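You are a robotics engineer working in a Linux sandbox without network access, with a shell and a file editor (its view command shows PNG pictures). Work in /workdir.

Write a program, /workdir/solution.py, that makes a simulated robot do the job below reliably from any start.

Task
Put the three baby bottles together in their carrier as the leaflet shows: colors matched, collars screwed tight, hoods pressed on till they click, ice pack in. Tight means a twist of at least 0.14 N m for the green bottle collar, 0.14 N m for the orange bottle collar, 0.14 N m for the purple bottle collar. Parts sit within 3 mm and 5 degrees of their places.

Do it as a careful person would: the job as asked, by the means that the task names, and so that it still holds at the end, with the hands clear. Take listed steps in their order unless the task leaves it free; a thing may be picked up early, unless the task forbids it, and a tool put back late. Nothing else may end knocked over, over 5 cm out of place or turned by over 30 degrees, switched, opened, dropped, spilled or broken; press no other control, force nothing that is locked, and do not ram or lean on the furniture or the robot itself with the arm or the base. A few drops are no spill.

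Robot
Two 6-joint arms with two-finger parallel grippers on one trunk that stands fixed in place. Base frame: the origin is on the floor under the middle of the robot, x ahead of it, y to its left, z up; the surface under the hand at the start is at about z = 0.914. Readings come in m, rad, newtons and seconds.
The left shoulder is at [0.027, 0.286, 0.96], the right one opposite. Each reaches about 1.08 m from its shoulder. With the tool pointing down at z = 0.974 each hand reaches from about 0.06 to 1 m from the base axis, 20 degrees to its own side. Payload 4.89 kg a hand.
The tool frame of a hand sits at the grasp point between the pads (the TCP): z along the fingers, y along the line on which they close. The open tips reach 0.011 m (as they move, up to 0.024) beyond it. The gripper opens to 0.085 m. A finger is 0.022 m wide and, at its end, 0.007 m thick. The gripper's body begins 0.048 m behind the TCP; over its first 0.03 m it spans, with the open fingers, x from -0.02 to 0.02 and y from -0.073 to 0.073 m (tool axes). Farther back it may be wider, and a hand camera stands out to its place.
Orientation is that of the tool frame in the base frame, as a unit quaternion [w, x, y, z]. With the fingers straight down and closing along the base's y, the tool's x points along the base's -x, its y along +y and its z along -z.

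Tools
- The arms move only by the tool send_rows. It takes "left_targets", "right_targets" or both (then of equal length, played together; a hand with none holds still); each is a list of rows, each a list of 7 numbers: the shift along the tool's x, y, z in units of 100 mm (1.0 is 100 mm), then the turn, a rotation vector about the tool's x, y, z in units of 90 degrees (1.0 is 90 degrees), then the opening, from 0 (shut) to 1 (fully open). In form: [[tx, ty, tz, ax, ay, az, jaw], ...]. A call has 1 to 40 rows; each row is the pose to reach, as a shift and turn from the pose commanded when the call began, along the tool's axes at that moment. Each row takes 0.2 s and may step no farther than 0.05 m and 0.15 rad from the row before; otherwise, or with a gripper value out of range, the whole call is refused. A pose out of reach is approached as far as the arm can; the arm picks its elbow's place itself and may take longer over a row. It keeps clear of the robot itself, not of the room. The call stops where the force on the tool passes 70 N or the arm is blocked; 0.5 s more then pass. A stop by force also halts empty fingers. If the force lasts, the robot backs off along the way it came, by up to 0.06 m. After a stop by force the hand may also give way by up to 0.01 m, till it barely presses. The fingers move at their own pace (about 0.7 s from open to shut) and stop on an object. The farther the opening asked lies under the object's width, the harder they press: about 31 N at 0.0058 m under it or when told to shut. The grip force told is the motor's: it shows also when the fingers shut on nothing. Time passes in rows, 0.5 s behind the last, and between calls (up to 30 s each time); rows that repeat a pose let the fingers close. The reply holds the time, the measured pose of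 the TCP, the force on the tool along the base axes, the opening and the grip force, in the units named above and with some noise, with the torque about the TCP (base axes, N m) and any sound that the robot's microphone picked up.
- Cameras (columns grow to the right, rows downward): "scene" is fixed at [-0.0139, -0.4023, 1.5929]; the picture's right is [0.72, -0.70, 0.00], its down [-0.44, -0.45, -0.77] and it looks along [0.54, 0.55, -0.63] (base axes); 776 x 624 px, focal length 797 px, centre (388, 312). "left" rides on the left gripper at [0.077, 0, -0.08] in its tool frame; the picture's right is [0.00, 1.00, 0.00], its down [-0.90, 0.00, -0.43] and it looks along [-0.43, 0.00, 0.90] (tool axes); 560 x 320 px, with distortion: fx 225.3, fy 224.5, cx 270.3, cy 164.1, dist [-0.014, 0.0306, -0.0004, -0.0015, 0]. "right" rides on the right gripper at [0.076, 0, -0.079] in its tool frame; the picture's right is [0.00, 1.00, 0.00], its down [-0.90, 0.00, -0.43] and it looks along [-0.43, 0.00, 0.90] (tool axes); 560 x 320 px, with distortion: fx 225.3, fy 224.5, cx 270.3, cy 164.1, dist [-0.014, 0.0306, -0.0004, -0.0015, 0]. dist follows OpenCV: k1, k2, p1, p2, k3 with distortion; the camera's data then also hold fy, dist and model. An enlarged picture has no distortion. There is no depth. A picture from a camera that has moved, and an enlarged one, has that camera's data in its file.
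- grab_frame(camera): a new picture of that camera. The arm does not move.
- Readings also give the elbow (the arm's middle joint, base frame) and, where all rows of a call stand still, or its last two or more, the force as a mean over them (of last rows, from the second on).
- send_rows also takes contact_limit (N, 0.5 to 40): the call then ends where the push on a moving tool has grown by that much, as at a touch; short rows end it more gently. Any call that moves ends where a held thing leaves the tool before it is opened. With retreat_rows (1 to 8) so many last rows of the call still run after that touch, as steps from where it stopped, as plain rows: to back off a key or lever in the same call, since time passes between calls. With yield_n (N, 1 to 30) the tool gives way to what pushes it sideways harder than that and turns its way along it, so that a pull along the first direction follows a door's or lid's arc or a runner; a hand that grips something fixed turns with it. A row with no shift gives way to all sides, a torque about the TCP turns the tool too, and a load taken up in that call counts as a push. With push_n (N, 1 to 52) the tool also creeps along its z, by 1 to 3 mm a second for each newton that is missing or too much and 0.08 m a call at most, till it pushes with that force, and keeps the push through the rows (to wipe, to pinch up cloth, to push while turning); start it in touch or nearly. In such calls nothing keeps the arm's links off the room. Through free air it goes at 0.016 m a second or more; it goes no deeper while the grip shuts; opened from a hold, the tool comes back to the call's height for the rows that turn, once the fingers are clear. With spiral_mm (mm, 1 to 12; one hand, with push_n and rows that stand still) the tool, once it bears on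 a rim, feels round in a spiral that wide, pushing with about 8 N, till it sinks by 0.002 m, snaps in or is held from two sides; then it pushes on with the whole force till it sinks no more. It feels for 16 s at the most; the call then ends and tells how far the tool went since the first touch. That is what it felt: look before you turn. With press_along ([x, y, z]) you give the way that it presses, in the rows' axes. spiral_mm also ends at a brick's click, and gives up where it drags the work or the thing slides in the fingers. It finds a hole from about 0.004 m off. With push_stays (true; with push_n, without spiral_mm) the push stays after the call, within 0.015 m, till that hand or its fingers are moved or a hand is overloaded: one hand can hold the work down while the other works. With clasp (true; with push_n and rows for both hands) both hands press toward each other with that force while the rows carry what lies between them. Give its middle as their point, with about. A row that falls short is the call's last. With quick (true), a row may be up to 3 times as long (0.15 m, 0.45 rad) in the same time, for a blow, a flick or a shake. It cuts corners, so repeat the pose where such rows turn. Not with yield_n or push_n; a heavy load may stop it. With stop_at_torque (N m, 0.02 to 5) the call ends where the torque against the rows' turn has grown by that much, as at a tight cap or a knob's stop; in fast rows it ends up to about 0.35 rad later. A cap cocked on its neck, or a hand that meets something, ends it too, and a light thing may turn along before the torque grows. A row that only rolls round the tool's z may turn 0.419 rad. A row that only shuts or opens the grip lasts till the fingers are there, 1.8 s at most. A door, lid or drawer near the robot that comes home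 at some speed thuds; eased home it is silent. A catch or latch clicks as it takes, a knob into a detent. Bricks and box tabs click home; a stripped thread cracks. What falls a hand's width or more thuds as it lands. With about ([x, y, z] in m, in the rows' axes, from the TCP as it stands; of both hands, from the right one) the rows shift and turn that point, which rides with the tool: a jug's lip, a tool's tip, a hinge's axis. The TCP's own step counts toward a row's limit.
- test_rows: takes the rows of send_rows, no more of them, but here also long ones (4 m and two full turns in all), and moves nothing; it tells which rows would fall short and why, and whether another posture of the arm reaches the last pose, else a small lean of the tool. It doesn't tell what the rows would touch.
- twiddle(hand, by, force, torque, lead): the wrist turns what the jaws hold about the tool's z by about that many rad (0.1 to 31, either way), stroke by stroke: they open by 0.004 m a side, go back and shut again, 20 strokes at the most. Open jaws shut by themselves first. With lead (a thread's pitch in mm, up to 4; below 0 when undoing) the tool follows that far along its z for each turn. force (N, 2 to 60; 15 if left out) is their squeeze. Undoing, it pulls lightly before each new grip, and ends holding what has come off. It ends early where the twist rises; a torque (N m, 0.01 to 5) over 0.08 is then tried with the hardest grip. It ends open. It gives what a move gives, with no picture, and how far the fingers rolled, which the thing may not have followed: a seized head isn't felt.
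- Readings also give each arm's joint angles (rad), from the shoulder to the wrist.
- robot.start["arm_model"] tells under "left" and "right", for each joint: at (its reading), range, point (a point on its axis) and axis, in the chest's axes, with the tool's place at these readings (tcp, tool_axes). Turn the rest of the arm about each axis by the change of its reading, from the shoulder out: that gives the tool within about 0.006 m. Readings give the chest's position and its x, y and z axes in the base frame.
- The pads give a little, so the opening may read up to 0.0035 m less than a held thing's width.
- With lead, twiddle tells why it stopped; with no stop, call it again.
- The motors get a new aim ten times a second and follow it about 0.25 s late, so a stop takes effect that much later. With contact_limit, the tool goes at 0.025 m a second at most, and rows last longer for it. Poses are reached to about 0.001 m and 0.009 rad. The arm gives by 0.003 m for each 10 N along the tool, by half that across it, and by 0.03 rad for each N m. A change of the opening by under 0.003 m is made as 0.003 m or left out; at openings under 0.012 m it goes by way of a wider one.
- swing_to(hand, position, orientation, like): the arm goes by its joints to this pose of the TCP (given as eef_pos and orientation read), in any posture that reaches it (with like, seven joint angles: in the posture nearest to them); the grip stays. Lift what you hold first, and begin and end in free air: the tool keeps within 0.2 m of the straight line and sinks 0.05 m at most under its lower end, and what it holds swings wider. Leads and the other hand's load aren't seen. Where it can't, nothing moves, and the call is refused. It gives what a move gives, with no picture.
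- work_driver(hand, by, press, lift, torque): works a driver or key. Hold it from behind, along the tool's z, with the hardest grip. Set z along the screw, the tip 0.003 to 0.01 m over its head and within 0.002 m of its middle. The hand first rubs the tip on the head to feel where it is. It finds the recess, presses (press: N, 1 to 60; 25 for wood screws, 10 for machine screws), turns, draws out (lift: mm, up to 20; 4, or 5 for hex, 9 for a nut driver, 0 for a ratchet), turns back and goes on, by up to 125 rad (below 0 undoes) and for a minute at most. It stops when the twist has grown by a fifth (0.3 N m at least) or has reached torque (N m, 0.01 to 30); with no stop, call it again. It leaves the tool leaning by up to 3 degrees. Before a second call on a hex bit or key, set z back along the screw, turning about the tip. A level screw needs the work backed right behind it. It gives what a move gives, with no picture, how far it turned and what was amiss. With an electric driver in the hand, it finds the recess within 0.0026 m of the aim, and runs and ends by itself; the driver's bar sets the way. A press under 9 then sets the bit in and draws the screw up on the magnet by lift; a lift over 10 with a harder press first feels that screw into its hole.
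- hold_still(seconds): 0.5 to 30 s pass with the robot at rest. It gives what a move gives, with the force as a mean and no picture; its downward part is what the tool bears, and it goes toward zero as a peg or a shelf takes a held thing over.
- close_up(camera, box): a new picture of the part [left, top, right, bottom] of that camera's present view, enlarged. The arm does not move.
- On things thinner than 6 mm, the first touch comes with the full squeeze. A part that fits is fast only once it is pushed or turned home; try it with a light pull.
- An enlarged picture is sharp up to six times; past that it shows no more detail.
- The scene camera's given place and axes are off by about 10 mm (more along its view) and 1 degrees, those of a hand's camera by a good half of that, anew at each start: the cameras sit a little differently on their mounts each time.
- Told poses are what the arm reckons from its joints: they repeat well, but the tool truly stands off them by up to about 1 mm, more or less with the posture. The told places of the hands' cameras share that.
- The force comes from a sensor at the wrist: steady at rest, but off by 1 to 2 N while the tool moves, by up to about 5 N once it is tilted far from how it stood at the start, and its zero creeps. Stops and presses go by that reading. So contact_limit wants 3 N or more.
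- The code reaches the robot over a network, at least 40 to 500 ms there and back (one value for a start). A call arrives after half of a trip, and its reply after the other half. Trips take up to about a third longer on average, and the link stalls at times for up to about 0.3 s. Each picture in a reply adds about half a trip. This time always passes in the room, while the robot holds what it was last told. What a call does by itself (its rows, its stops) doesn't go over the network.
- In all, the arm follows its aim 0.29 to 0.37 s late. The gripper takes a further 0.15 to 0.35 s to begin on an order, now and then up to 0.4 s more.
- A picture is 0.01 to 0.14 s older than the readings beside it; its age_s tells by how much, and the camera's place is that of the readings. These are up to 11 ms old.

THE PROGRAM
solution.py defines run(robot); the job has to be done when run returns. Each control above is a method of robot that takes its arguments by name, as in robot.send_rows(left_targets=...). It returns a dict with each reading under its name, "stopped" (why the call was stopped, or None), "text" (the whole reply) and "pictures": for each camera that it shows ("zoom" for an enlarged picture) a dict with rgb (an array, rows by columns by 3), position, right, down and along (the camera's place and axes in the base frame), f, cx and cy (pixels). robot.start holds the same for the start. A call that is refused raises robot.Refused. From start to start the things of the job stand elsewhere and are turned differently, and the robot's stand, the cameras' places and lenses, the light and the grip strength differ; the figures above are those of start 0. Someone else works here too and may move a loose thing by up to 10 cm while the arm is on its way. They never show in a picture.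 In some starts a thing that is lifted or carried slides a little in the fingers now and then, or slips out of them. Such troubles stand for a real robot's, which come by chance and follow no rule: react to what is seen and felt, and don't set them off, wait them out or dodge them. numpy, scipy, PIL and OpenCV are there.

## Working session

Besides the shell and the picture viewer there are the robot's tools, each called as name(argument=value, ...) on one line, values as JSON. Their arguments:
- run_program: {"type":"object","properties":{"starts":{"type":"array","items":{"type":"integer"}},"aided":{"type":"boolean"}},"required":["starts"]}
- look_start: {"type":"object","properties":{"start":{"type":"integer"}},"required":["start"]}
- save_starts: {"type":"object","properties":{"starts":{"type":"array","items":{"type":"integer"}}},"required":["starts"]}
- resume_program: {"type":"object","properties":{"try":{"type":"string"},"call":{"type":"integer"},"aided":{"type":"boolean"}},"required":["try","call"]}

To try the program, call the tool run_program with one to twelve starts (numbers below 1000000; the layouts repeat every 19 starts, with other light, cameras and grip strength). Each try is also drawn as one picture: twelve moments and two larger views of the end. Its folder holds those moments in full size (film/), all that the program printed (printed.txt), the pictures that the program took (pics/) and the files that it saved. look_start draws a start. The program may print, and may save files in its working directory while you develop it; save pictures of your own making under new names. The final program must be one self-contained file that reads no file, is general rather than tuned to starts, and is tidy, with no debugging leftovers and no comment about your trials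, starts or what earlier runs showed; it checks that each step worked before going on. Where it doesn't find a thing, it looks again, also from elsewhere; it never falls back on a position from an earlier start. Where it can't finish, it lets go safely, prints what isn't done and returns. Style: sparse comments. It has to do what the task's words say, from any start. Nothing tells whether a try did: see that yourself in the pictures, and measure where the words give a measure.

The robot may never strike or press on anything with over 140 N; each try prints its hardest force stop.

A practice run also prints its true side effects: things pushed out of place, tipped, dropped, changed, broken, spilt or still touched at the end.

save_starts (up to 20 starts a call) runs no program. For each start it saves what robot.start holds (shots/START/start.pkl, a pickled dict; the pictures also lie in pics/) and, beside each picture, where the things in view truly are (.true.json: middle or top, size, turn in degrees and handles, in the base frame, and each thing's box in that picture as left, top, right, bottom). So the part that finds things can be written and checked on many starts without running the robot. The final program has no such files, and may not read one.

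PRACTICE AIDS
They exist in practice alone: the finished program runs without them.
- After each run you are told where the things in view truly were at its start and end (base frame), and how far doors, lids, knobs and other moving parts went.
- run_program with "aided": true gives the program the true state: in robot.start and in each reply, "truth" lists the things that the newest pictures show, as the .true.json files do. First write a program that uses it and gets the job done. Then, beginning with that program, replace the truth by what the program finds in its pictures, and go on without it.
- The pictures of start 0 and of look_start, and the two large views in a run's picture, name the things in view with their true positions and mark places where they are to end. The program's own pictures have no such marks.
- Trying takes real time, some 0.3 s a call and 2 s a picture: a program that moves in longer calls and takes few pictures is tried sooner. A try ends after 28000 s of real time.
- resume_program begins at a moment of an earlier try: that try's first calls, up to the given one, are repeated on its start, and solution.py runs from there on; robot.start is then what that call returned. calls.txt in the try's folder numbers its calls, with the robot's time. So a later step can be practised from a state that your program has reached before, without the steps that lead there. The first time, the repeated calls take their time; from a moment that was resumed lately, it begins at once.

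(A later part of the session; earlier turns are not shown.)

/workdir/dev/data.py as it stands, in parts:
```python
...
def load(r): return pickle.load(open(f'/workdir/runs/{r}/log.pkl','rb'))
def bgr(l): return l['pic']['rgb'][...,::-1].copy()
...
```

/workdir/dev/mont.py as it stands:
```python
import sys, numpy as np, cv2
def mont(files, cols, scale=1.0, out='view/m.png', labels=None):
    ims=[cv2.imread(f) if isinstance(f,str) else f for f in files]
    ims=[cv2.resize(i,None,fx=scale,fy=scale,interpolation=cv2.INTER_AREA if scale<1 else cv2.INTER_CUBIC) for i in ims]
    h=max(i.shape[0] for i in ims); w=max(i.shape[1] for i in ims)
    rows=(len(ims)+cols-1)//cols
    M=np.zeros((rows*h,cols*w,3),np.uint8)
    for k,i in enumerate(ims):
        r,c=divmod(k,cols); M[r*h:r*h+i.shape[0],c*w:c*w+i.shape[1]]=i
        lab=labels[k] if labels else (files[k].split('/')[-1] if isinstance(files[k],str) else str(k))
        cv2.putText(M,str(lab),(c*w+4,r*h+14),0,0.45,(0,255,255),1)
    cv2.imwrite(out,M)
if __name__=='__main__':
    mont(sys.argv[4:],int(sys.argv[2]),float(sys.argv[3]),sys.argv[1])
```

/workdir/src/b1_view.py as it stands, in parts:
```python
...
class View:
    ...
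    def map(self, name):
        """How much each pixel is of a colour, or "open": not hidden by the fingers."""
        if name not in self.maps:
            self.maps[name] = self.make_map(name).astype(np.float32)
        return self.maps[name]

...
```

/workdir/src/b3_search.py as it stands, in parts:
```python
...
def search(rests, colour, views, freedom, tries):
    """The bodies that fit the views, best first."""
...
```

run_program(starts=[38,39,41,42,43,44,45,46,47,48], aided=true)

```text
start 38: the program ran to its end; ended at 1413 s after 821 calls; force stops 0; side effects: none; picture: runs/017_start38/film.png
truly, at the start (base frame, m): bottle carrier middle [0.525, 0.189, 0.932], turned -65.0 degrees; green travel bottle middle [0.539, 0.429, 0.969], turned -109.0 degrees; vent tube middle [0.471, 0.545, 0.977], turned -92.0 degrees; bottle nipple middle [0.431, -0.004, 0.934], turned -91.0 degrees; orange travel bottle middle [0.624, 0.418, 0.969], turned -95.0 degrees; vent tube middle [0.525, 0.543, 0.977], turned -92.0 degrees; bottle nipple middle [0.523, -0.008, 0.934], turned -101.0 degrees; purple travel bottle middle [0.361, 0.391, 0.969], turned -80.0 degrees; vent tube middle [0.58, 0.541, 0.977], turned -92.0 degrees; bottle nipple middle [0.612, 0.008, 0.934], turned -77.0 degrees; ice pack middle [0.399, 0.537, 0.951], turned -93.0 degrees; green bottle collar middle [0.597, -0.07, 0.924], turned -92.0 degrees; green bottle hood middle [0.515, -0.175, 0.937], turned -84.0 degrees; orange bottle collar middle [0.349, -0.026, 0.924], turned -94.0 degrees; orange bottle hood middle [0.67, -0.16, 0.937], turned -113.0 degrees; purple bottle collar middle [0.42, -0.09, 0.924], turned -123.0 degrees
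truly, at the end (base frame, m): bottle carrier middle [0.525, 0.189, 0.932], turned -65.0 degrees; green travel bottle middle [0.476, 0.25, 0.975], turned 130.0 degrees; vent tube middle [0.542, 0.111, 0.994], turned 144.0 degrees; orange travel bottle middle [0.511, 0.182, 0.975], turned 101.0 degrees; vent tube middle [0.51, 0.182, 0.994], turned 148.0 degrees; purple travel bottle middle [0.542, 0.11, 0.975], turned -160.0 degrees; vent tube middle [0.476, 0.25, 0.994], turned 145.0 degrees; bottle nipple middle [0.542, 0.11, 1.052], turned 157.0 degrees; ice pack middle [0.565, 0.209, 0.957], turned 116.0 degrees; green bottle collar middle [0.476, 0.25, 1.03], turned 152.0 degrees; green bottle hood middle [0.476, 0.25, 1.058], turned -59.0 degrees; orange bottle collar middle [0.511, 0.182, 1.03], turned 127.0 degrees; orange bottle hood middle [0.511, 0.182, 1.058], turned -82.0 degrees; purple bottle collar middle [0.542, 0.11, 1.03], turned 153.0 degrees; purple bottle hood middle [0.426, -0.193, 0.937], turned -58.0 degrees; vent drying stand middle [0.525, 0.542, 0.963], turned -92.0 degrees
orange collar: stopped in row 8 (right hand): the held thing left the tool; the commanded pose is now the measured one
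purple collar: the carrier keeps moving
purple collar: the carrier keeps moving
purple collar: the carrier keeps moving
Not done: purple collar (it did not come tight)
Not done: purple hood (an earlier step failed)
real 2353 cpu 41 sim 1413.2 calls 821

start 39: the program ran to its end; ended at 970 s after 609 calls; force stops 0; side effects: none; picture: runs/017_start39/film.png
truly, at the start (base frame, m): bottle carrier middle [0.512, 0.196, 0.932], turned -84.0 degrees; green travel bottle middle [0.535, 0.421, 0.969], turned -102.0 degrees; vent tube middle [0.565, 0.529, 0.977], turned -81.0 degrees; bottle nipple middle [0.445, 0.005, 0.934], turned -99.0 degrees; orange travel bottle middle [0.645, 0.427, 0.969], turned -95.0 degrees; vent tube middle [0.619, 0.537, 0.977], turned -81.0 degrees; bottle nipple middle [0.512, -0.051, 0.934], turned -109.0 degrees; purple travel bottle middle [0.371, 0.392, 0.969], turned -77.0 degrees; vent tube middle [0.674, 0.545, 0.977], turned -81.0 degrees; bottle nipple middle [0.569, -0.029, 0.934], turned -78.0 degrees; ice pack middle [0.468, 0.499, 0.951], turned -93.0 degrees; green bottle collar middle [0.611, -0.113, 0.924], turned -60.0 degrees; green bottle hood middle [0.538, -0.189, 0.937], turned -76.0 degrees; orange bottle collar middle [0.366, -0.047, 0.924], turned -60.0 degrees; orange bottle hood middle [0.7, -0.141, 0.937], turned -96.0 degrees; purple bottle collar middle [0.444, -0.108, 0.924], turned -101.0 degrees
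truly, at the end (base frame, m): bottle carrier middle [0.514, 0.195, 0.932], turned -87.0 degrees; green travel bottle middle [0.492, 0.271, 0.975], turned 114.0 degrees; vent tube middle [0.5, 0.116, 0.994], turned 128.0 degrees; orange travel bottle middle [0.498, 0.194, 0.975], turned 75.0 degrees; vent tube middle [0.498, 0.194, 0.994], turned 130.0 degrees; purple travel bottle middle [0.5, 0.116, 0.975], turned 176.0 degrees; vent tube middle [0.491, 0.271, 0.994], turned 133.0 degrees; ice pack middle [0.558, 0.197, 0.957], turned 93.0 degrees; green bottle collar middle [0.492, 0.271, 1.03], turned 165.0 degrees; green bottle hood middle [0.492, 0.271, 1.058], turned -73.0 degrees; orange bottle collar middle [0.498, 0.194, 1.03], turned 163.0 degrees; orange bottle hood middle [0.498, 0.194, 1.058], turned -94.0 degrees; purple bottle collar middle [0.5, 0.116, 1.03], turned 116.0 degrees; purple bottle hood middle [0.5, 0.116, 1.058], turned -22.0 degrees; vent drying stand middle [0.62, 0.537, 0.963], turned -81.0 degrees
real 1482 cpu 25 sim 970.0 calls 609

start 41: the program ran to its end; ended at 936 s after 601 calls; force stops 0; side effects: none; picture: runs/017_start41/film.png
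truly, at the start (base frame, m): bottle carrier middle [0.506, 0.194, 0.932], turned -112.0 degrees; green travel bottle middle [0.527, 0.387, 0.969], turned -91.0 degrees; vent tube middle [0.616, 0.493, 0.977], turned -100.0 degrees; bottle nipple middle [0.453, -0.023, 0.934], turned -117.0 degrees; orange travel bottle middle [0.672, 0.367, 0.969], turned -70.0 degrees; vent tube middle [0.671, 0.484, 0.977], turned -100.0 degrees; bottle nipple middle [0.536, -0.041, 0.934], turned -63.0 degrees; purple travel bottle middle [0.444, 0.403, 0.969], turned -125.0 degrees; vent tube middle [0.725, 0.475, 0.977], turned -100.0 degrees; bottle nipple middle [0.626, -0.027, 0.934], turned -94.0 degrees; ice pack middle [0.476, 0.522, 0.951], turned -121.0 degrees; green bottle collar middle [0.646, -0.09, 0.924], turned -83.0 degrees; green bottle hood middle [0.512, -0.217, 0.937], turned -107.0 degrees; orange bottle collar middle [0.41, -0.117, 0.924], turned -83.0 degrees; orange bottle hood middle [0.665, -0.206, 0.937], turned -101.0 degrees; purple bottle collar middle [0.522, -0.134, 0.924], turned -101.0 degrees
truly, at the end (base frame, m): bottle carrier middle [0.505, 0.194, 0.932], turned -112.0 degrees; green travel bottle middle [0.519, 0.273, 0.975], turned 95.0 degrees; vent tube middle [0.52, 0.273, 0.994], turned 84.0 degrees; orange travel bottle middle [0.491, 0.2, 0.975], turned 67.0 degrees; vent tube middle [0.459, 0.13, 0.994], turned 87.0 degrees; purple travel bottle middle [0.46, 0.13, 0.975], turned 16.0 degrees; vent tube middle [0.49, 0.201, 0.994], turned 82.0 degrees; ice pack middle [0.549, 0.178, 0.957], turned 68.0 degrees; green bottle collar middle [0.519, 0.273, 1.03], turned 111.0 degrees; green bottle hood middle [0.519, 0.273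, 1.058], turned -128.0 degrees; orange bottle collar middle [0.491, 0.2, 1.03], turned 111.0 degrees; orange bottle hood middle [0.491, 0.2, 1.058], turned -129.0 degrees; purple bottle collar middle [0.46, 0.13, 1.03], turned 64.0 degrees; purple bottle hood middle [0.46, 0.13, 1.058], turned -113.0 degrees; vent drying stand middle [0.671, 0.484, 0.963], turned -100.0 degrees
real 1373 cpu 24 sim 935.7 calls 601

start 42: the program ran to its end; ended at 1480 s after 970 calls; force stops 0; side effects: none; picture: runs/017_start42/film.png
truly, at the start (base frame, m): bottle carrier middle [0.523, 0.18, 0.932], turned -83.0 degrees; green travel bottle middle [0.547, 0.383, 0.969], turned -110.0 degrees; vent tube middle [0.493, 0.495, 0.977], turned -56.0 degrees; bottle nipple middle [0.439, -0.037, 0.934], turned -68.0 degrees; orange travel bottle middle [0.725, 0.369, 0.969], turned -90.0 degrees; vent tube middle [0.539, 0.526, 0.977], turned -56.0 degrees; bottle nipple middle [0.513, 0.01, 0.934], turned -93.0 degrees; purple travel bottle middle [0.393, 0.305, 0.969], turned -103.0 degrees; vent tube middle [0.584, 0.557, 0.977], turned -56.0 degrees; bottle nipple middle [0.626, -0.021, 0.934], turned -93.0 degrees; ice pack middle [0.375, 0.548, 0.951], turned -87.0 degrees; green bottle collar middle [0.673, -0.089, 0.924], turned -90.0 degrees; green bottle hood middle [0.512, -0.197, 0.937], turned -107.0 degrees; orange bottle collar middle [0.348, -0.016, 0.924], turned -65.0 degrees; orange bottle hood middle [0.696, -0.194, 0.937], turned -121.0 degrees; purple bottle collar middle [0.582, -0.081, 0.924], turned -81.0 degrees
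truly, at the end (base frame, m): bottle carrier middle [0.519, 0.18, 0.932], turned -83.0 degrees; green travel bottle middle [0.493, 0.256, 0.975], turned 111.0 degrees; vent tube middle [0.512, 0.1, 0.994], turned 158.0 degrees; orange travel bottle middle [0.5, 0.177, 0.975], turned 109.0 degrees; vent tube middle [0.5, 0.177, 0.994], turned 162.0 degrees; purple travel bottle middle [0.511, 0.1, 0.975], turned 64.0 degrees; bottle nipple middle [0.512, 0.101, 1.052], turned 98.0 degrees; ice pack middle [0.563, 0.186, 0.957], turned -83.0 degrees; green bottle collar middle [0.493, 0.256, 1.03], turned 134.0 degrees; green bottle hood middle [0.493, 0.256, 1.058], turned -96.0 degrees; orange bottle collar middle [0.5, 0.177, 1.03], turned 157.0 degrees; orange bottle hood middle [0.5, 0.177, 1.058], turned -114.0 degrees; purple bottle collar middle [0.511, 0.1, 1.03], turned 142.0 degrees; purple bottle hood middle [0.524, 0.106, 1.062], turned -37.0 degrees; vent drying stand middle [0.539, 0.526, 0.963], turned -56.0 degrees
purple hood: the purple hood did not stay in its place
purple hood: the purple hood was not found
purple hood: the purple hood was not found
purple hood: the purple hood was not found
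purple hood: the purple hood was not found
purple hood: the purple hood was not found
Not done: purple hood (it could not be put in its place)
real 2011 cpu 47 sim 1480.0 calls 970

start 43: the program ran to its end; ended at 966 s after 596 calls; force stops 0; side effects: none; picture: runs/017_start43/film.png
truly, at the start (base frame, m): bottle carrier middle [0.529, 0.182, 0.932], turned -73.0 degrees; green travel bottle middle [0.513, 0.374, 0.969], turned -80.0 degrees; vent tube middle [0.534, 0.489, 0.977], turned -56.0 degrees; bottle nipple middle [0.461, 0.002, 0.934], turned -87.0 degrees; orange travel bottle middle [0.666, 0.319, 0.969], turned -88.0 degrees; vent tube middle [0.579, 0.52, 0.977], turned -56.0 degrees; bottle nipple middle [0.523, -0.007, 0.934], turned -106.0 degrees; purple travel bottle middle [0.391, 0.394, 0.969], turned -127.0 degrees; vent tube middle [0.625, 0.551, 0.977], turned -56.0 degrees; bottle nipple middle [0.666, -0.002, 0.934], turned -115.0 degrees; ice pack middle [0.399, 0.565, 0.951], turned -74.0 degrees; green bottle collar middle [0.623, -0.088, 0.924], turned -87.0 degrees; green bottle hood middle [0.522, -0.177, 0.937], turned -111.0 degrees; orange bottle collar middle [0.358, -0.008, 0.924], turned -104.0 degrees; orange bottle hood middle [0.662, -0.189, 0.937], turned -95.0 degrees; purple bottle collar middle [0.543, -0.099, 0.924], turned -69.0 degrees
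truly, at the end (base frame, m): bottle carrier middle [0.529, 0.182, 0.932], turned -73.0 degrees; green travel bottle middle [0.491, 0.252, 0.975], turned 146.0 degrees; vent tube middle [0.534, 0.1, 0.994], turned 171.0 degrees; orange travel bottle middle [0.512, 0.177, 0.975], turned -172.0 degrees; vent tube middle [0.492, 0.252, 0.994], turned 158.0 degrees; purple travel bottle middle [0.535, 0.101, 0.975], turned 145.0 degrees; vent tube middle [0.512, 0.176, 0.994], turned 176.0 degrees; ice pack middle [0.573, 0.193, 0.957], turned 107.0 degrees; green bottle collar middle [0.491, 0.252, 1.03], turned 147.0 degrees; green bottle hood middle [0.491, 0.252, 1.058], turned -95.0 degrees; orange bottle collar middle [0.512, 0.177, 1.03], turned 164.0 degrees; orange bottle hood middle [0.512, 0.177, 1.058], turned -52.0 degrees; purple bottle collar middle [0.535, 0.101, 1.03], turned 136.0 degrees; purple bottle hood middle [0.535, 0.101, 1.058], turned -96.0 degrees; vent drying stand middle [0.58, 0.52, 0.963], turned -56.0 degrees
real 1397 cpu 25 sim 965.9 calls 596

start 44: the program ran to its end; ended at 1145 s after 590 calls; force stops 0; side effects: none; picture: runs/017_start44/film.png
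truly, at the start (base frame, m): bottle carrier middle [0.584, 0.177, 0.932], turned -76.0 degrees; green travel bottle middle [0.546, 0.423, 0.969], turned -75.0 degrees; vent tube middle [0.559, 0.516, 0.977], turned -89.0 degrees; bottle nipple middle [0.473, -0.036, 0.934], turned -84.0 degrees; orange travel bottle middle [0.647, 0.382, 0.969], turned -108.0 degrees; vent tube middle [0.614, 0.517, 0.977], turned -89.0 degrees; bottle nipple middle [0.532, -0.004, 0.934], turned -98.0 degrees; purple travel bottle middle [0.44, 0.356, 0.969], turned -114.0 degrees; vent tube middle [0.669, 0.518, 0.977], turned -89.0 degrees; bottle nipple middle [0.626, -0.006, 0.934], turned -86.0 degrees; ice pack middle [0.363, 0.394, 0.951], turned -93.0 degrees; green bottle collar middle [0.601, -0.074, 0.924], turned -69.0 degrees; green bottle hood middle [0.515, -0.157, 0.937], turned -95.0 degrees; orange bottle collar middle [0.376, -0.047, 0.924], turned -80.0 degrees; orange bottle hood middle [0.682, -0.116, 0.937], turned -125.0 degrees; purple bottle collar middle [0.444, -0.096, 0.924], turned -87.0 degrees
truly, at the end (base frame, m): bottle carrier middle [0.584, 0.177, 0.932], turned -76.0 degrees; green travel bottle middle [0.549, 0.248, 0.975], turned 146.0 degrees; vent tube middle [0.568, 0.172, 0.994], turned 136.0 degrees; orange travel bottle middle [0.567, 0.173, 0.975], turned 156.0 degrees; vent tube middle [0.586, 0.097, 0.994], turned 131.0 degrees; purple travel bottle middle [0.586, 0.097, 0.975], turned 151.0 degrees; vent tube middle [0.549, 0.248, 0.994], turned 131.0 degrees; ice pack middle [0.629, 0.19, 0.957], turned 104.0 degrees; green bottle collar middle [0.549, 0.248, 1.03], turned 162.0 degrees; green bottle hood middle [0.549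, 0.248, 1.058], turned -75.0 degrees; orange bottle collar middle [0.567, 0.173, 1.03], turned 121.0 degrees; orange bottle hood middle [0.567, 0.173, 1.058], turned -156.0 degrees; purple bottle collar middle [0.586, 0.097, 1.03], turned 144.0 degrees; purple bottle hood middle [0.586, 0.097, 1.058], turned -85.0 degrees; vent drying stand middle [0.614, 0.517, 0.963], turned -89.0 degrees
real 1604 cpu 26 sim 1144.5 calls 590

start 45: the program ran to its end; ended at 1774 s after 1067 calls; force stops 0; side effects: none; picture: runs/017_start45/film.png
truly, at the start (base frame, m): bottle carrier middle [0.57, 0.163, 0.932], turned -96.0 degrees; green travel bottle middle [0.533, 0.363, 0.969], turned -95.0 degrees; vent tube middle [0.524, 0.494, 0.977], turned -58.0 degrees; bottle nipple middle [0.412, 0.003, 0.934], turned -108.0 degrees; orange travel bottle middle [0.627, 0.381, 0.969], turned -83.0 degrees; vent tube middle [0.571, 0.523, 0.977], turned -58.0 degrees; bottle nipple middle [0.529, -0.008, 0.934], turned -105.0 degrees; purple travel bottle middle [0.418, 0.284, 0.969], turned -66.0 degrees; vent tube middle [0.617, 0.552, 0.977], turned -58.0 degrees; bottle nipple middle [0.546, -0.071, 0.934], turned -100.0 degrees; ice pack middle [0.377, 0.529, 0.951], turned -69.0 degrees; green bottle collar middle [0.605, -0.102, 0.924], turned -89.0 degrees; green bottle hood middle [0.535, -0.161, 0.937], turned -69.0 degrees; orange bottle collar middle [0.339, -0.051, 0.924], turned -80.0 degrees; orange bottle hood middle [0.645, -0.195, 0.937], turned -95.0 degrees; purple bottle collar middle [0.455, -0.083, 0.924], turned -106.0 degrees
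truly, at the end (base frame, m): bottle carrier middle [0.57, 0.163, 0.932], turned -96.0 degrees; green travel bottle middle [0.562, 0.241, 0.975], turned 113.0 degrees; vent tube middle [0.546, 0.086, 0.994], turned 144.0 degrees; orange travel bottle middle [0.553, 0.164, 0.975], turned 161.0 degrees; vent tube middle [0.553, 0.165, 0.994], turned 143.0 degrees; purple travel bottle middle [0.546, 0.087, 0.975], turned 86.0 degrees; vent tube middle [0.561, 0.241, 0.994], turned 152.0 degrees; ice pack middle [0.615, 0.159, 0.957], turned -96.0 degrees; green bottle collar middle [0.562, 0.241, 1.03], turned 127.0 degrees; green bottle hood middle [0.562, 0.241, 1.058], turned -78.0 degrees; orange bottle collar middle [0.553, 0.164, 1.03], turned 163.0 degrees; orange bottle hood middle [0.553, 0.164, 1.058], turned -102.0 degrees; purple bottle collar middle [0.546, 0.087, 1.03], turned 108.0 degrees; purple bottle hood middle [0.546, 0.092, 1.061], turned -108.0 degrees; vent drying stand middle [0.571, 0.523, 0.963], turned -58.0 degrees
purple hood: the purple hood did not stay in its place
purple hood: the purple hood was not found
purple hood: the purple hood was not found
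purple hood: the purple hood was not found
purple hood: the purple hood was not found
purple hood: the purple hood was not found
ice pack: the ice pack did not go into its place
Not done: purple hood (it could not be put in its place)
real 2231 cpu 57 sim 1774.0 calls 1067

start 46: the program ran to its end; ended at 987 s after 601 calls; force stops 0; side effects: none; picture: runs/017_start46/film.png
truly, at the start (base frame, m): bottle carrier middle [0.501, 0.156, 0.932], turned -77.0 degrees; green travel bottle middle [0.556, 0.395, 0.969], turned -108.0 degrees; vent tube middle [0.493, 0.54, 0.977], turned -85.0 degrees; bottle nipple middle [0.346, 0.058, 0.934], turned -71.0 degrees; orange travel bottle middle [0.638, 0.326, 0.969], turned -80.0 degrees; vent tube middle [0.548, 0.544, 0.977], turned -85.0 degrees; bottle nipple middle [0.529, -0.019, 0.934], turned -104.0 degrees; purple travel bottle middle [0.391, 0.393, 0.969], turned -68.0 degrees; vent tube middle [0.603, 0.549, 0.977], turned -85.0 degrees; bottle nipple middle [0.597, -0.02, 0.934], turned -99.0 degrees; ice pack middle [0.413, 0.518, 0.951], turned -75.0 degrees; green bottle collar middle [0.638, -0.091, 0.924], turned -60.0 degrees; green bottle hood middle [0.543, -0.198, 0.937], turned -110.0 degrees; orange bottle collar middle [0.449, -0.124, 0.924], turned -116.0 degrees; orange bottle hood middle [0.628, -0.195, 0.937], turned -70.0 degrees; purple bottle collar middle [0.529, -0.118, 0.924], turned -76.0 degrees
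truly, at the end (base frame, m): bottle carrier middle [0.501, 0.155, 0.932], turned -77.0 degrees; green travel bottle middle [0.465, 0.227, 0.975], turned 120.0 degrees; vent tube middle [0.482, 0.152, 0.994], turned 130.0 degrees; orange travel bottle middle [0.483, 0.151, 0.975], turned 93.0 degrees; vent tube middle [0.501, 0.075, 0.994], turned 137.0 degrees; purple travel bottle middle [0.502, 0.075, 0.975], turned 108.0 degrees; vent tube middle [0.465, 0.227, 0.994], turned 139.0 degrees; ice pack middle [0.544, 0.164, 0.957], turned 103.0 degrees; green bottle collar middle [0.465, 0.227, 1.03], turned 173.0 degrees; green bottle hood middle [0.465, 0.227, 1.058], turned -97.0 degrees; orange bottle collar middle [0.483, 0.151, 1.03], turned 114.0 degrees; orange bottle hood middle [0.483, 0.151, 1.058], turned -61.0 degrees; purple bottle collar middle [0.502, 0.075, 1.03], turned -173.0 degrees; purple bottle hood middle [0.502, 0.075, 1.058], turned -102.0 degrees; vent drying stand middle [0.548, 0.544, 0.963], turned -85.0 degrees
real 1393 cpu 25 sim 987.2 calls 601

start 47: the program ran to its end; ended at 1008 s after 609 calls; force stops 0; side effects: none; picture: runs/017_start47/film.png
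truly, at the start (base frame, m): bottle carrier middle [0.536, 0.18, 0.932], turned -111.0 degrees; green travel bottle middle [0.516, 0.411, 0.969], turned -89.0 degrees; vent tube middle [0.623, 0.545, 0.977], turned -121.0 degrees; bottle nipple middle [0.342, 0.101, 0.934], turned -105.0 degrees; orange travel bottle middle [0.586, 0.378, 0.969], turned -95.0 degrees; vent tube middle [0.67, 0.517, 0.977], turned -121.0 degrees; bottle nipple middle [0.448, -0.043, 0.934], turned -102.0 degrees; purple travel bottle middle [0.372, 0.252, 0.969], turned -54.0 degrees; vent tube middle [0.718, 0.488, 0.977], turned -121.0 degrees; bottle nipple middle [0.578, -0.013, 0.934], turned -75.0 degrees; ice pack middle [0.517, 0.531, 0.951], turned -89.0 degrees; green bottle collar middle [0.629, -0.084, 0.924], turned -102.0 degrees; green bottle hood middle [0.528, -0.161, 0.937], turned -91.0 degrees; orange bottle collar middle [0.377, -0.018, 0.924], turned -107.0 degrees; orange bottle hood middle [0.638, -0.2, 0.937], turned -96.0 degrees; purple bottle collar middle [0.511, -0.09, 0.924], turned -75.0 degrees
truly, at the end (base frame, m): bottle carrier middle [0.536, 0.18, 0.932], turned -111.0 degrees; green travel bottle middle [0.548, 0.26, 0.975], turned 98.0 degrees; vent tube middle [0.522, 0.186, 0.994], turned 70.0 degrees; orange travel bottle middle [0.522, 0.186, 0.975], turned 50.0 degrees; vent tube middle [0.547, 0.26, 0.994], turned 65.0 degrees; purple travel bottle middle [0.494, 0.114, 0.975], turned 85.0 degrees; vent tube middle [0.494, 0.114, 0.994], turned 61.0 degrees; bottle nipple middle [0.522, 0.186, 1.052], turned 114.0 degrees; ice pack middle [0.579, 0.163, 0.957], turned -111.0 degrees; green bottle collar middle [0.548, 0.26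, 1.03], turned 92.0 degrees; green bottle hood middle [0.548, 0.26, 1.058], turned -112.0 degrees; orange bottle collar middle [0.522, 0.186, 1.03], turned 93.0 degrees; orange bottle hood middle [0.679, -0.169, 0.935], turned 22.0 degrees; purple bottle collar middle [0.494, 0.114, 1.03], turned 163.0 degrees; purple bottle hood middle [0.494, 0.114, 1.058], turned -87.0 degrees; vent drying stand middle [0.67, 0.517, 0.963], turned -121.0 degrees
green collar: swing_to was refused: it found no way there; nothing moved
orange hood: stopped in row 8 (right hand): the held thing left the tool; the commanded pose is now the measured one
orange hood: there is no room to grip the orange hood
orange hood: there is no room to grip the orange hood
orange hood: there is no room to grip the orange hood
orange hood: there is no room to grip the orange hood
orange hood: there is no room to grip the orange hood
Not done: orange hood (it could not be put in its place)
real 1454 cpu 26 sim 1008.0 calls 609

start 48: the program ran to its end; ended at 1074 s after 600 calls; force stops 0; side effects: none; picture: runs/017_start48/film.png
truly, at the start (base frame, m): bottle carrier middle [0.509, 0.168, 0.932], turned -107.0 degrees; green travel bottle middle [0.526, 0.378, 0.969], turned -86.0 degrees; vent tube middle [0.575, 0.499, 0.977], turned -81.0 degrees; bottle nipple middle [0.455, -0.003, 0.934], turned -98.0 degrees; orange travel bottle middle [0.647, 0.396, 0.969], turned -55.0 degrees; vent tube middle [0.63, 0.507, 0.977], turned -81.0 degrees; bottle nipple middle [0.549, -0.002, 0.934], turned -97.0 degrees; purple travel bottle middle [0.375, 0.387, 0.969], turned -81.0 degrees; vent tube middle [0.684, 0.515, 0.977], turned -81.0 degrees; bottle nipple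 middle [0.637, -0.019, 0.934], turned -80.0 degrees; ice pack middle [0.465, 0.537, 0.951], turned -79.0 degrees; green bottle collar middle [0.617, -0.092, 0.924], turned -69.0 degrees; green bottle hood middle [0.535, -0.193, 0.937], turned -104.0 degrees; orange bottle collar middle [0.382, -0.011, 0.924], turned -93.0 degrees; orange bottle hood middle [0.714, -0.176, 0.937], turned -96.0 degrees; purple bottle collar middle [0.483, -0.08, 0.924], turned -62.0 degrees
truly, at the end (base frame, m): bottle carrier middle [0.509, 0.168, 0.932], turned -107.0 degrees; green travel bottle middle [0.516, 0.247, 0.975], turned 104.0 degrees; vent tube middle [0.47, 0.098, 0.994], turned 110.0 degrees; orange travel bottle middle [0.492, 0.173, 0.975], turned 97.0 degrees; vent tube middle [0.492, 0.173, 0.994], turned 110.0 degrees; purple travel bottle middle [0.47, 0.098, 0.975], turned 67.0 degrees; vent tube middle [0.515, 0.248, 0.994], turned 109.0 degrees; ice pack middle [0.552, 0.153, 0.957], turned 73.0 degrees; green bottle collar middle [0.516, 0.247, 1.03], turned 129.0 degrees; green bottle hood middle [0.516, 0.247, 1.058], turned -122.0 degrees; orange bottle collar middle [0.492, 0.173, 1.03], turned 111.0 degrees; orange bottle hood middle [0.492, 0.173, 1.058], turned -69.0 degrees; purple bottle collar middle [0.47, 0.098, 1.03], turned 137.0 degrees; purple bottle hood middle [0.47, 0.098, 1.058], turned -122.0 degrees; vent drying stand middle [0.63, 0.507, 0.963], turned -81.0 degrees
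real 1552 cpu 26 sim 1073.6 calls 600
```

```bash
cd /workdir; cat > dev/odd.py <<'E'
import sys,re,glob
for d in sorted(glob.glob(f'/workdir/runs/{sys.argv[1]}*')):
    print('==',d.split('/')[-1]); last=None; k=0; name=''; T=[]
    for l in open(d+'/trace.txt'):
        l=re.sub(r' +',' ',l.strip()).replace('true tilt','tt').replace('measure_hold','mh').replace('; the commanded pose is now the measured one','')
        w=l.split(); odd=True
        if len(w)<3: continue
        e=re.search(r'err \[([^\]]*)\]',l); e=[float(x) for x in e.group(1).split()] if e else [0,0,0]
        big=max(map(abs,e[:2]))>3.5 or abs(e[2])>4
        if w[2]=='follow': odd=big or 'None' in l or float(w[w.index('shift')+1])>3.5
        elif w[2]=='mh': odd=big or abs(float(w[w.index('pitch')+1]))>3
        elif w[2]=='lower': odd=abs(float(w[4]))>3
        elif w[2]=='take': name=' '.join(w[3:5]); odd='lean 0' not in l
        elif w[2]=='confirm': odd=big
        elif w[2]=='follow_carrier': odd=w[3]=='False' or float(w[4])<.43
        elif w[2]=='tighten': T.append(l[l.index('['):].replace(' ','').replace('0.','.')); odd=False
        elif w[2] in('roll','run_down','hold_bottle','press','survey') or 'heard: snap' in l: odd=False
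        if odd:
            k+=1
            if k<=int(sys.argv[2]): print(' ',(l+(' <'+name if w[2] in('mh','lower') else ''))[:170])
    print('  tq',*T)
E
python dev/odd.py 017 14
```

```text
== 017_start38
  500.1 #316 ! send_rows rows<go<move stopped in row 8 (right hand): the held thing left the tool ['heard: thud']
  524.7 #333 identify orange collar True [349.5 -26.2 924.2] tilt 0 score 0.80 err [ 0.5 -0.2 0.2] tt 0
  638.4 #398 follow purple collar shift None 0.86 err [-63.5 20.2 0.2] tt 0
  662.2 #414 identify purple collar True [ 482.9 -110. 924.2] tilt 0 score 0.82 err [-0.1 0. 0.2] tt 0
  886.7 #529 identify carrier True [524. 188.2 932.2] tilt 0 score 0.54 err [-1. -0.8 0.2] tt 0
  886.7 #529 follow_carrier False 0.54 err [-1. -0.8 0.2] tt 0
  919.1 #549 identify carrier True [524. 188.3 932.2] tilt 0 score 0.52 err [-1. -0.7 0.2] tt 0
  919.1 #549 follow_carrier False 0.52 err [-1. -0.7 0.2] tt 0
  951.2 #569 identify carrier True [524.1 188.4 932.2] tilt 0 score 0.53 err [-0.9 -0.6 0.2] tt 0
  951.2 #569 follow_carrier False 0.53 err [-0.9 -0.6 0.2] tt 0
  1029.5 #605 identify carrier True [524. 188.2 932.2] tilt 0 score 0.54 err [-1. -0.8 0.2] tt 0
  1029.5 #605 follow_carrier False 0.54 err [-1. -0.8 0.2] tt 0
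  1062.0 #625 identify carrier True [523.8 188.2 932.2] tilt 0 score 0.53 err [-1.2 -0.8 0.2] tt 0
  1062.0 #625 follow_carrier False 0.53 err [-1.2 -0.8 0.2] tt 0
  tq [.25] [.25]
== 017_start39
  107.9 #78 lower short 27.2 yaw -0.78 F [-0.9 -0.9 -0.4] <orange bottle
  127.0 #79 ! send_rows rows<insert<install None ['the left tool went since the first touch: [0.0002, -0.0009, -0.0012]']
  216.7 #144 take orange vent left gap 0.0153 23.8 yaw 0.01 lean 1
  351.8 #242 take purple nipple right gap 0.0244 20.7 yaw 0.01 lean 1
  485.0 #331 lower short 5.3 yaw -0.00 F [-0.1 0.5 2. ] <orange collar
  502.3 #332 ! send_rows rows<insert<install None ['the right tool went since the first touch: [-0.0004, 0.0006, -0.0005]']
  857.9 #539 lower short -3.2 yaw 0.00 F [-0.6 0. 1.7] <orange hood
  943.8 #596 mh [-40.1 0.3 47.3] pitch -0.2 0.62 err [ 0.5 -1.2 -5.9] tt 0 <ice pack
  945.3 #598 mh [-42.7 0.1 47.4] pitch 2.1 0.75 err [-0.4 -3.7 -5.8] tt 0 <ice pack
  952.6 #600 lower short 22.9 yaw -1.57 F [-0.2 -1.1 0.6] <ice pack
  958.4 #601 ! send_rows rows<insert<install stopped in row 3 (left hand): it sank and bears again, or is held from two sides ['the left tool went since the first touch: [-
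  959.5 #602 lower short -6.5 yaw -1.56 F [ 0.3 -0.9 1.5] <ice pack
  tq [.17,.16,.18,.18,.22] [.19,.2] [.16,.18,.18,.2,.21]
== 017_start41
  125.2 #86 take purple bottle left gap 0.0516 25.1 yaw -0.01 lean 1
  715.5 #461 follow_carrier True 0.41 err [1.1 0.9 0.2] tt 0
  871.3 #561 lower short -3.4 yaw -0.01 F [ 1.2 -1.4 1.9] <purple hood
  904.6 #584 mh [-39.8 -0.2 46.8] pitch -0.1 0.68 err [ 0.8 1.1 -4.3] tt 0 <ice pack
  914.4 #591 mh [-40.7 -1.6 48.2] pitch -0.1 0.62 err [-2.2 -1.4 -5.6] tt 0 <ice pack
  925.5 #595 lower short -4.8 yaw -1.56 F [ 0. -0.8 0.3] <ice pack
  tq [.19,.2,.2,.22,.22,.24] [.17,.18,.21,.22] [.21,.21,.24]
== 017_start42
  79.4 #53 lower short 25.9 yaw -0.00 F [-0.2 0. -0.2] <green bottle
  98.6 #54 ! send_rows rows<insert<install None ['the left tool went since the first touch: [-0.0039, 0.0001, -0.0013]']
  160.2 #100 lower short 26.4 yaw -0.78 F [-0.4 -0.1 1. ] <purple bottle
  166.5 #101 ! send_rows rows<insert<install stopped in row 3 (left hand): it sank and bears again, or is held from two sides ['the left tool went since the first touch: [-
  238.5 #150 lower short -3.2 yaw 0.00 F [ 0. -0.1 0.2] <orange vent
  305.0 #197 mh [-1.3 -0.4 7.9] pitch -6.4 0.74 err [ 1.5 -0. -1.4] tt 0 <green nipple
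  351.8 #232 follow purple nipple shift None 0.79 err [ 27.1 -48.5 -0.7] tt 0
  372.0 #247 identify purple nipple True [589.1 50.4 934.3] tilt 0 score 0.73 err [0.1 0.4 0.3] tt 0
  597.1 #389 take purple collar right gap 0.0444 24.9 yaw 0.00 lean 1
  929.1 #584 TROUBLE in confirm the purple hood did not stay in its place
  945.8 #596 identify purple hood False False False
  963.0 #608 identify purple hood False False False
  983.6 #623 identify purple hood False False False
  1006.5 #639 identify purple hood False False False
  tq [.23,.23,.24] [.2,.19,.22,.23,.23,.26] [.2,.2,.22,.24,.25]
== 017_start43
  939.3 #581 mh [-38.3 -0.1 47.1] pitch -0.4 0.74 err [-0.8 2. -4.3] tt 1 <ice pack
  941.1 #583 mh [-38.1 0.5 46.9] pitch -0.4 0.74 err [-0.7 1.6 -4.8] tt 0 <ice pack
  952.4 #587 lower short -3.6 yaw 1.57 F [0.9 1.1 1.5] <ice pack
  tq [.15,.13,.13,.15,.16,.18] [.21] [.21]
== 017_start44
  985.0 #506 take orange hood right gap 0.042 23.0 yaw 0.00 lean 1
  1042.5 #537 take purple hood right gap 0.042 24.5 yaw -0.00 lean 1
  tq [.2,.2,.21,.22] [.19,.21,.21,.22] [.2,.22,.22]
== 017_start45
  108.0 #65 take orange bottle left gap 0.0515 23.4 yaw -0.00 lean 1
  149.5 #93 mh [ 0.1 -1.4 16.9] pitch -0.1 0.53 err [-2. -0.1 4.5] tt 1 <purple bottle
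  157.7 #98 lower short 3.6 yaw -0.79 F [-0.2 -0.1 1.3] <purple bottle
  955.9 #554 TROUBLE in confirm the purple hood did not stay in its place
  975.0 #566 identify purple hood False False False
  994.9 #578 identify purple hood False False False
  1018.5 #593 identify purple hood False False False
  1044.3 #609 identify purple hood False False False
  1068.2 #625 identify purple hood False False False
  1068.2 #625 TROUBLE in take the purple hood was not found
  1088.4 #637 identify purple hood False False False
  1108.0 #649 identify purple hood False False False
  1131.7 #664 identify purple hood False False False
  1157.3 #680 identify purple hood False False False
  tq [.24] [.16,.14,.16,.17,.2,.2,.21,.22] [.13,.18,.19,.21,.22]
== 017_start46
  855.2 #517 take orange hood right gap 0.0425 16.6 yaw 0.00 lean 1
  871.2 #528 lower short -3.1 yaw 0.00 F [ 0.5 -0.6 1.7] <orange hood
  tq [.24] [.18,.18,.21,.22] [.14,.2,.21]
== 017_start47
  140.4 #90 take purple bottle left gap 0.0517 27.6 yaw 0.00 lean 1
  669.5 #418 TROUBLE in hold_bottle swing_to was refused: it found no way there; nothing moved
  886.0 #533 ! send_rows rows<go<move stopped in row 8 (right hand): the held thing left the tool ['heard: thud']
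  910.3 #550 identify orange hood True [ 680. -168.3 934.9] tilt 112 score 0.91 err [ 1. 0.7 -0.1] tt 111
  910.3 #550 TROUBLE in take there is no room to grip the orange hood
  910.3 #550 TROUBLE in take there is no room to grip the orange hood
  910.3 #550 TROUBLE in take there is no room to grip the orange hood
  910.3 #550 TROUBLE in take there is no room to grip the orange hood
  910.3 #550 TROUBLE in take there is no room to grip the orange hood
  978.0 #592 mh [-39.4 1.1 46.1] pitch -0.2 0.68 err [-1.2 0.4 -4.6] tt 1 <ice pack
  981.4 #594 mh [-39.6 0.9 49. ] pitch -0.2 0.71 err [-0.6 2. -7. ] tt 1 <ice pack
  983.4 #596 mh [-39.8 0.9 47.5] pitch -0.2 0.78 err [-1.5 1.8 -5.5] tt 1 <ice pack
  994.9 #600 lower short -4.6 yaw 1.56 F [-0.5 0.6 1.9] <ice pack
  tq [.18,.19,.19,.21] [.18,.2,.19,.17,.22,.22] [.05,.06,.21,.2]
== 017_start48
  320.1 #188 take green nipple right gap 0.0248 25.0 yaw 0.52 lean 1
  1045.5 #586 mh [-39.8 -0.5 47. ] pitch -0.4 0.73 err [ 1.5 2.5 -5.1] tt 0 <ice pack
  1058.0 #590 lower short -3.9 yaw 1.55 F [ 0.2 -0.8 0.5] <ice pack
  tq [.16,.18,.19,.19,.19,.21,.23] [.25] [.15,.15,.19,.19,.21,.21,.22]
```

```bash
cd /workdir; for s in 42 45; do grep -B8 -m1 "TROUBLE in confirm" runs/017_start$s/trace.txt | cut -c1-150; done; cd dev; python - <<'E'
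from data import *
ims=[]
for r,n in (('017_start42',584),('017_start45',554)):
    L=load(r); i=[k for k,l in enumerate(L) if l['n']==n][0]
    for l in (L[i-2],L[i-1],L[i]):
        ims.append(bgr(l)); print(l['n'],[(t['name'],t['centre'],t['tilt']) for t in l['truth'] if 'purple' in t['name'] and ('hood' in t['name'] or 'collar' in t['name'])], l['now']['right_eef_pos'])
cv2.imwrite('/tmp/a.png',np.vstack([np.hstack(ims[:3]),np.hstack(ims[3:])]))
E
```

```text
 896.0 #560 press orange hood
 902.2 #564 follow purple hood shift 0.6 0.83 
 909.0 #569 follow purple hood shift 0.2 0.75 
 911.6 #570 take purple hood right gap 0.0416 23.7 yaw -0.00 lean 0
 915.1 #573 measure_hold [0.1 0.  1.9] pitch 0.2 0.66 
 917.7 #575 measure_hold [-0.4 -0.3  3.6] pitch 0.2 0.49 
 919.2 #577 measure_hold [-0.5 -0.6  4.1] pitch 0.2 0.45 
 925.0 #580 lower short 0.8 yaw 0.00 F [-0.5 -0.5  0.6]
 929.1 #584    TROUBLE in confirm the purple hood did not stay in its place
 920.7 #531 press orange hood
 927.3 #535 follow purple hood shift 0.2 0.84 
 934.7 #540 follow purple hood shift 0.3 0.78 
 937.8 #541 take purple hood right gap 0.0428 15.4 yaw -0.00 lean 0
 941.4 #544 measure_hold [-0.7  0.3  5. ] pitch -0.0 0.72 
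 944.4 #546 measure_hold [-1.3 -0.1  6.1] pitch -0.0 0.65 
 946.2 #548 measure_hold [-1.6  0.3  5.3] pitch -0.0 0.71 
 951.4 #550 lower short -0.2 yaw -0.00 F [-0.1  0.  -0.6]
 955.9 #554    TROUBLE in confirm the purple hood did not stay in its place
575 [('purple bottle collar', [0.512, 0.1, 1.03], 0)] [0.512, 0.1005, 1.1371]
577 [('purple bottle collar', [0.512, 0.1, 1.03], 0)] [0.5109, 0.1016, 1.1108]
584 [('purple bottle collar', [0.511, 0.1, 1.03], 0)] [0.5111, 0.101, 1.1152]
546 [('purple bottle collar', [0.546, 0.087, 1.03], 0)] [0.5441, 0.0866, 1.1411]
548 [('purple bottle collar', [0.546, 0.087, 1.03], 0)] [0.5434, 0.0864, 1.1124]
554 [('purple bottle collar', [0.546, 0.087, 1.03], 0)] [0.5452, 0.0862, 1.1143]
```

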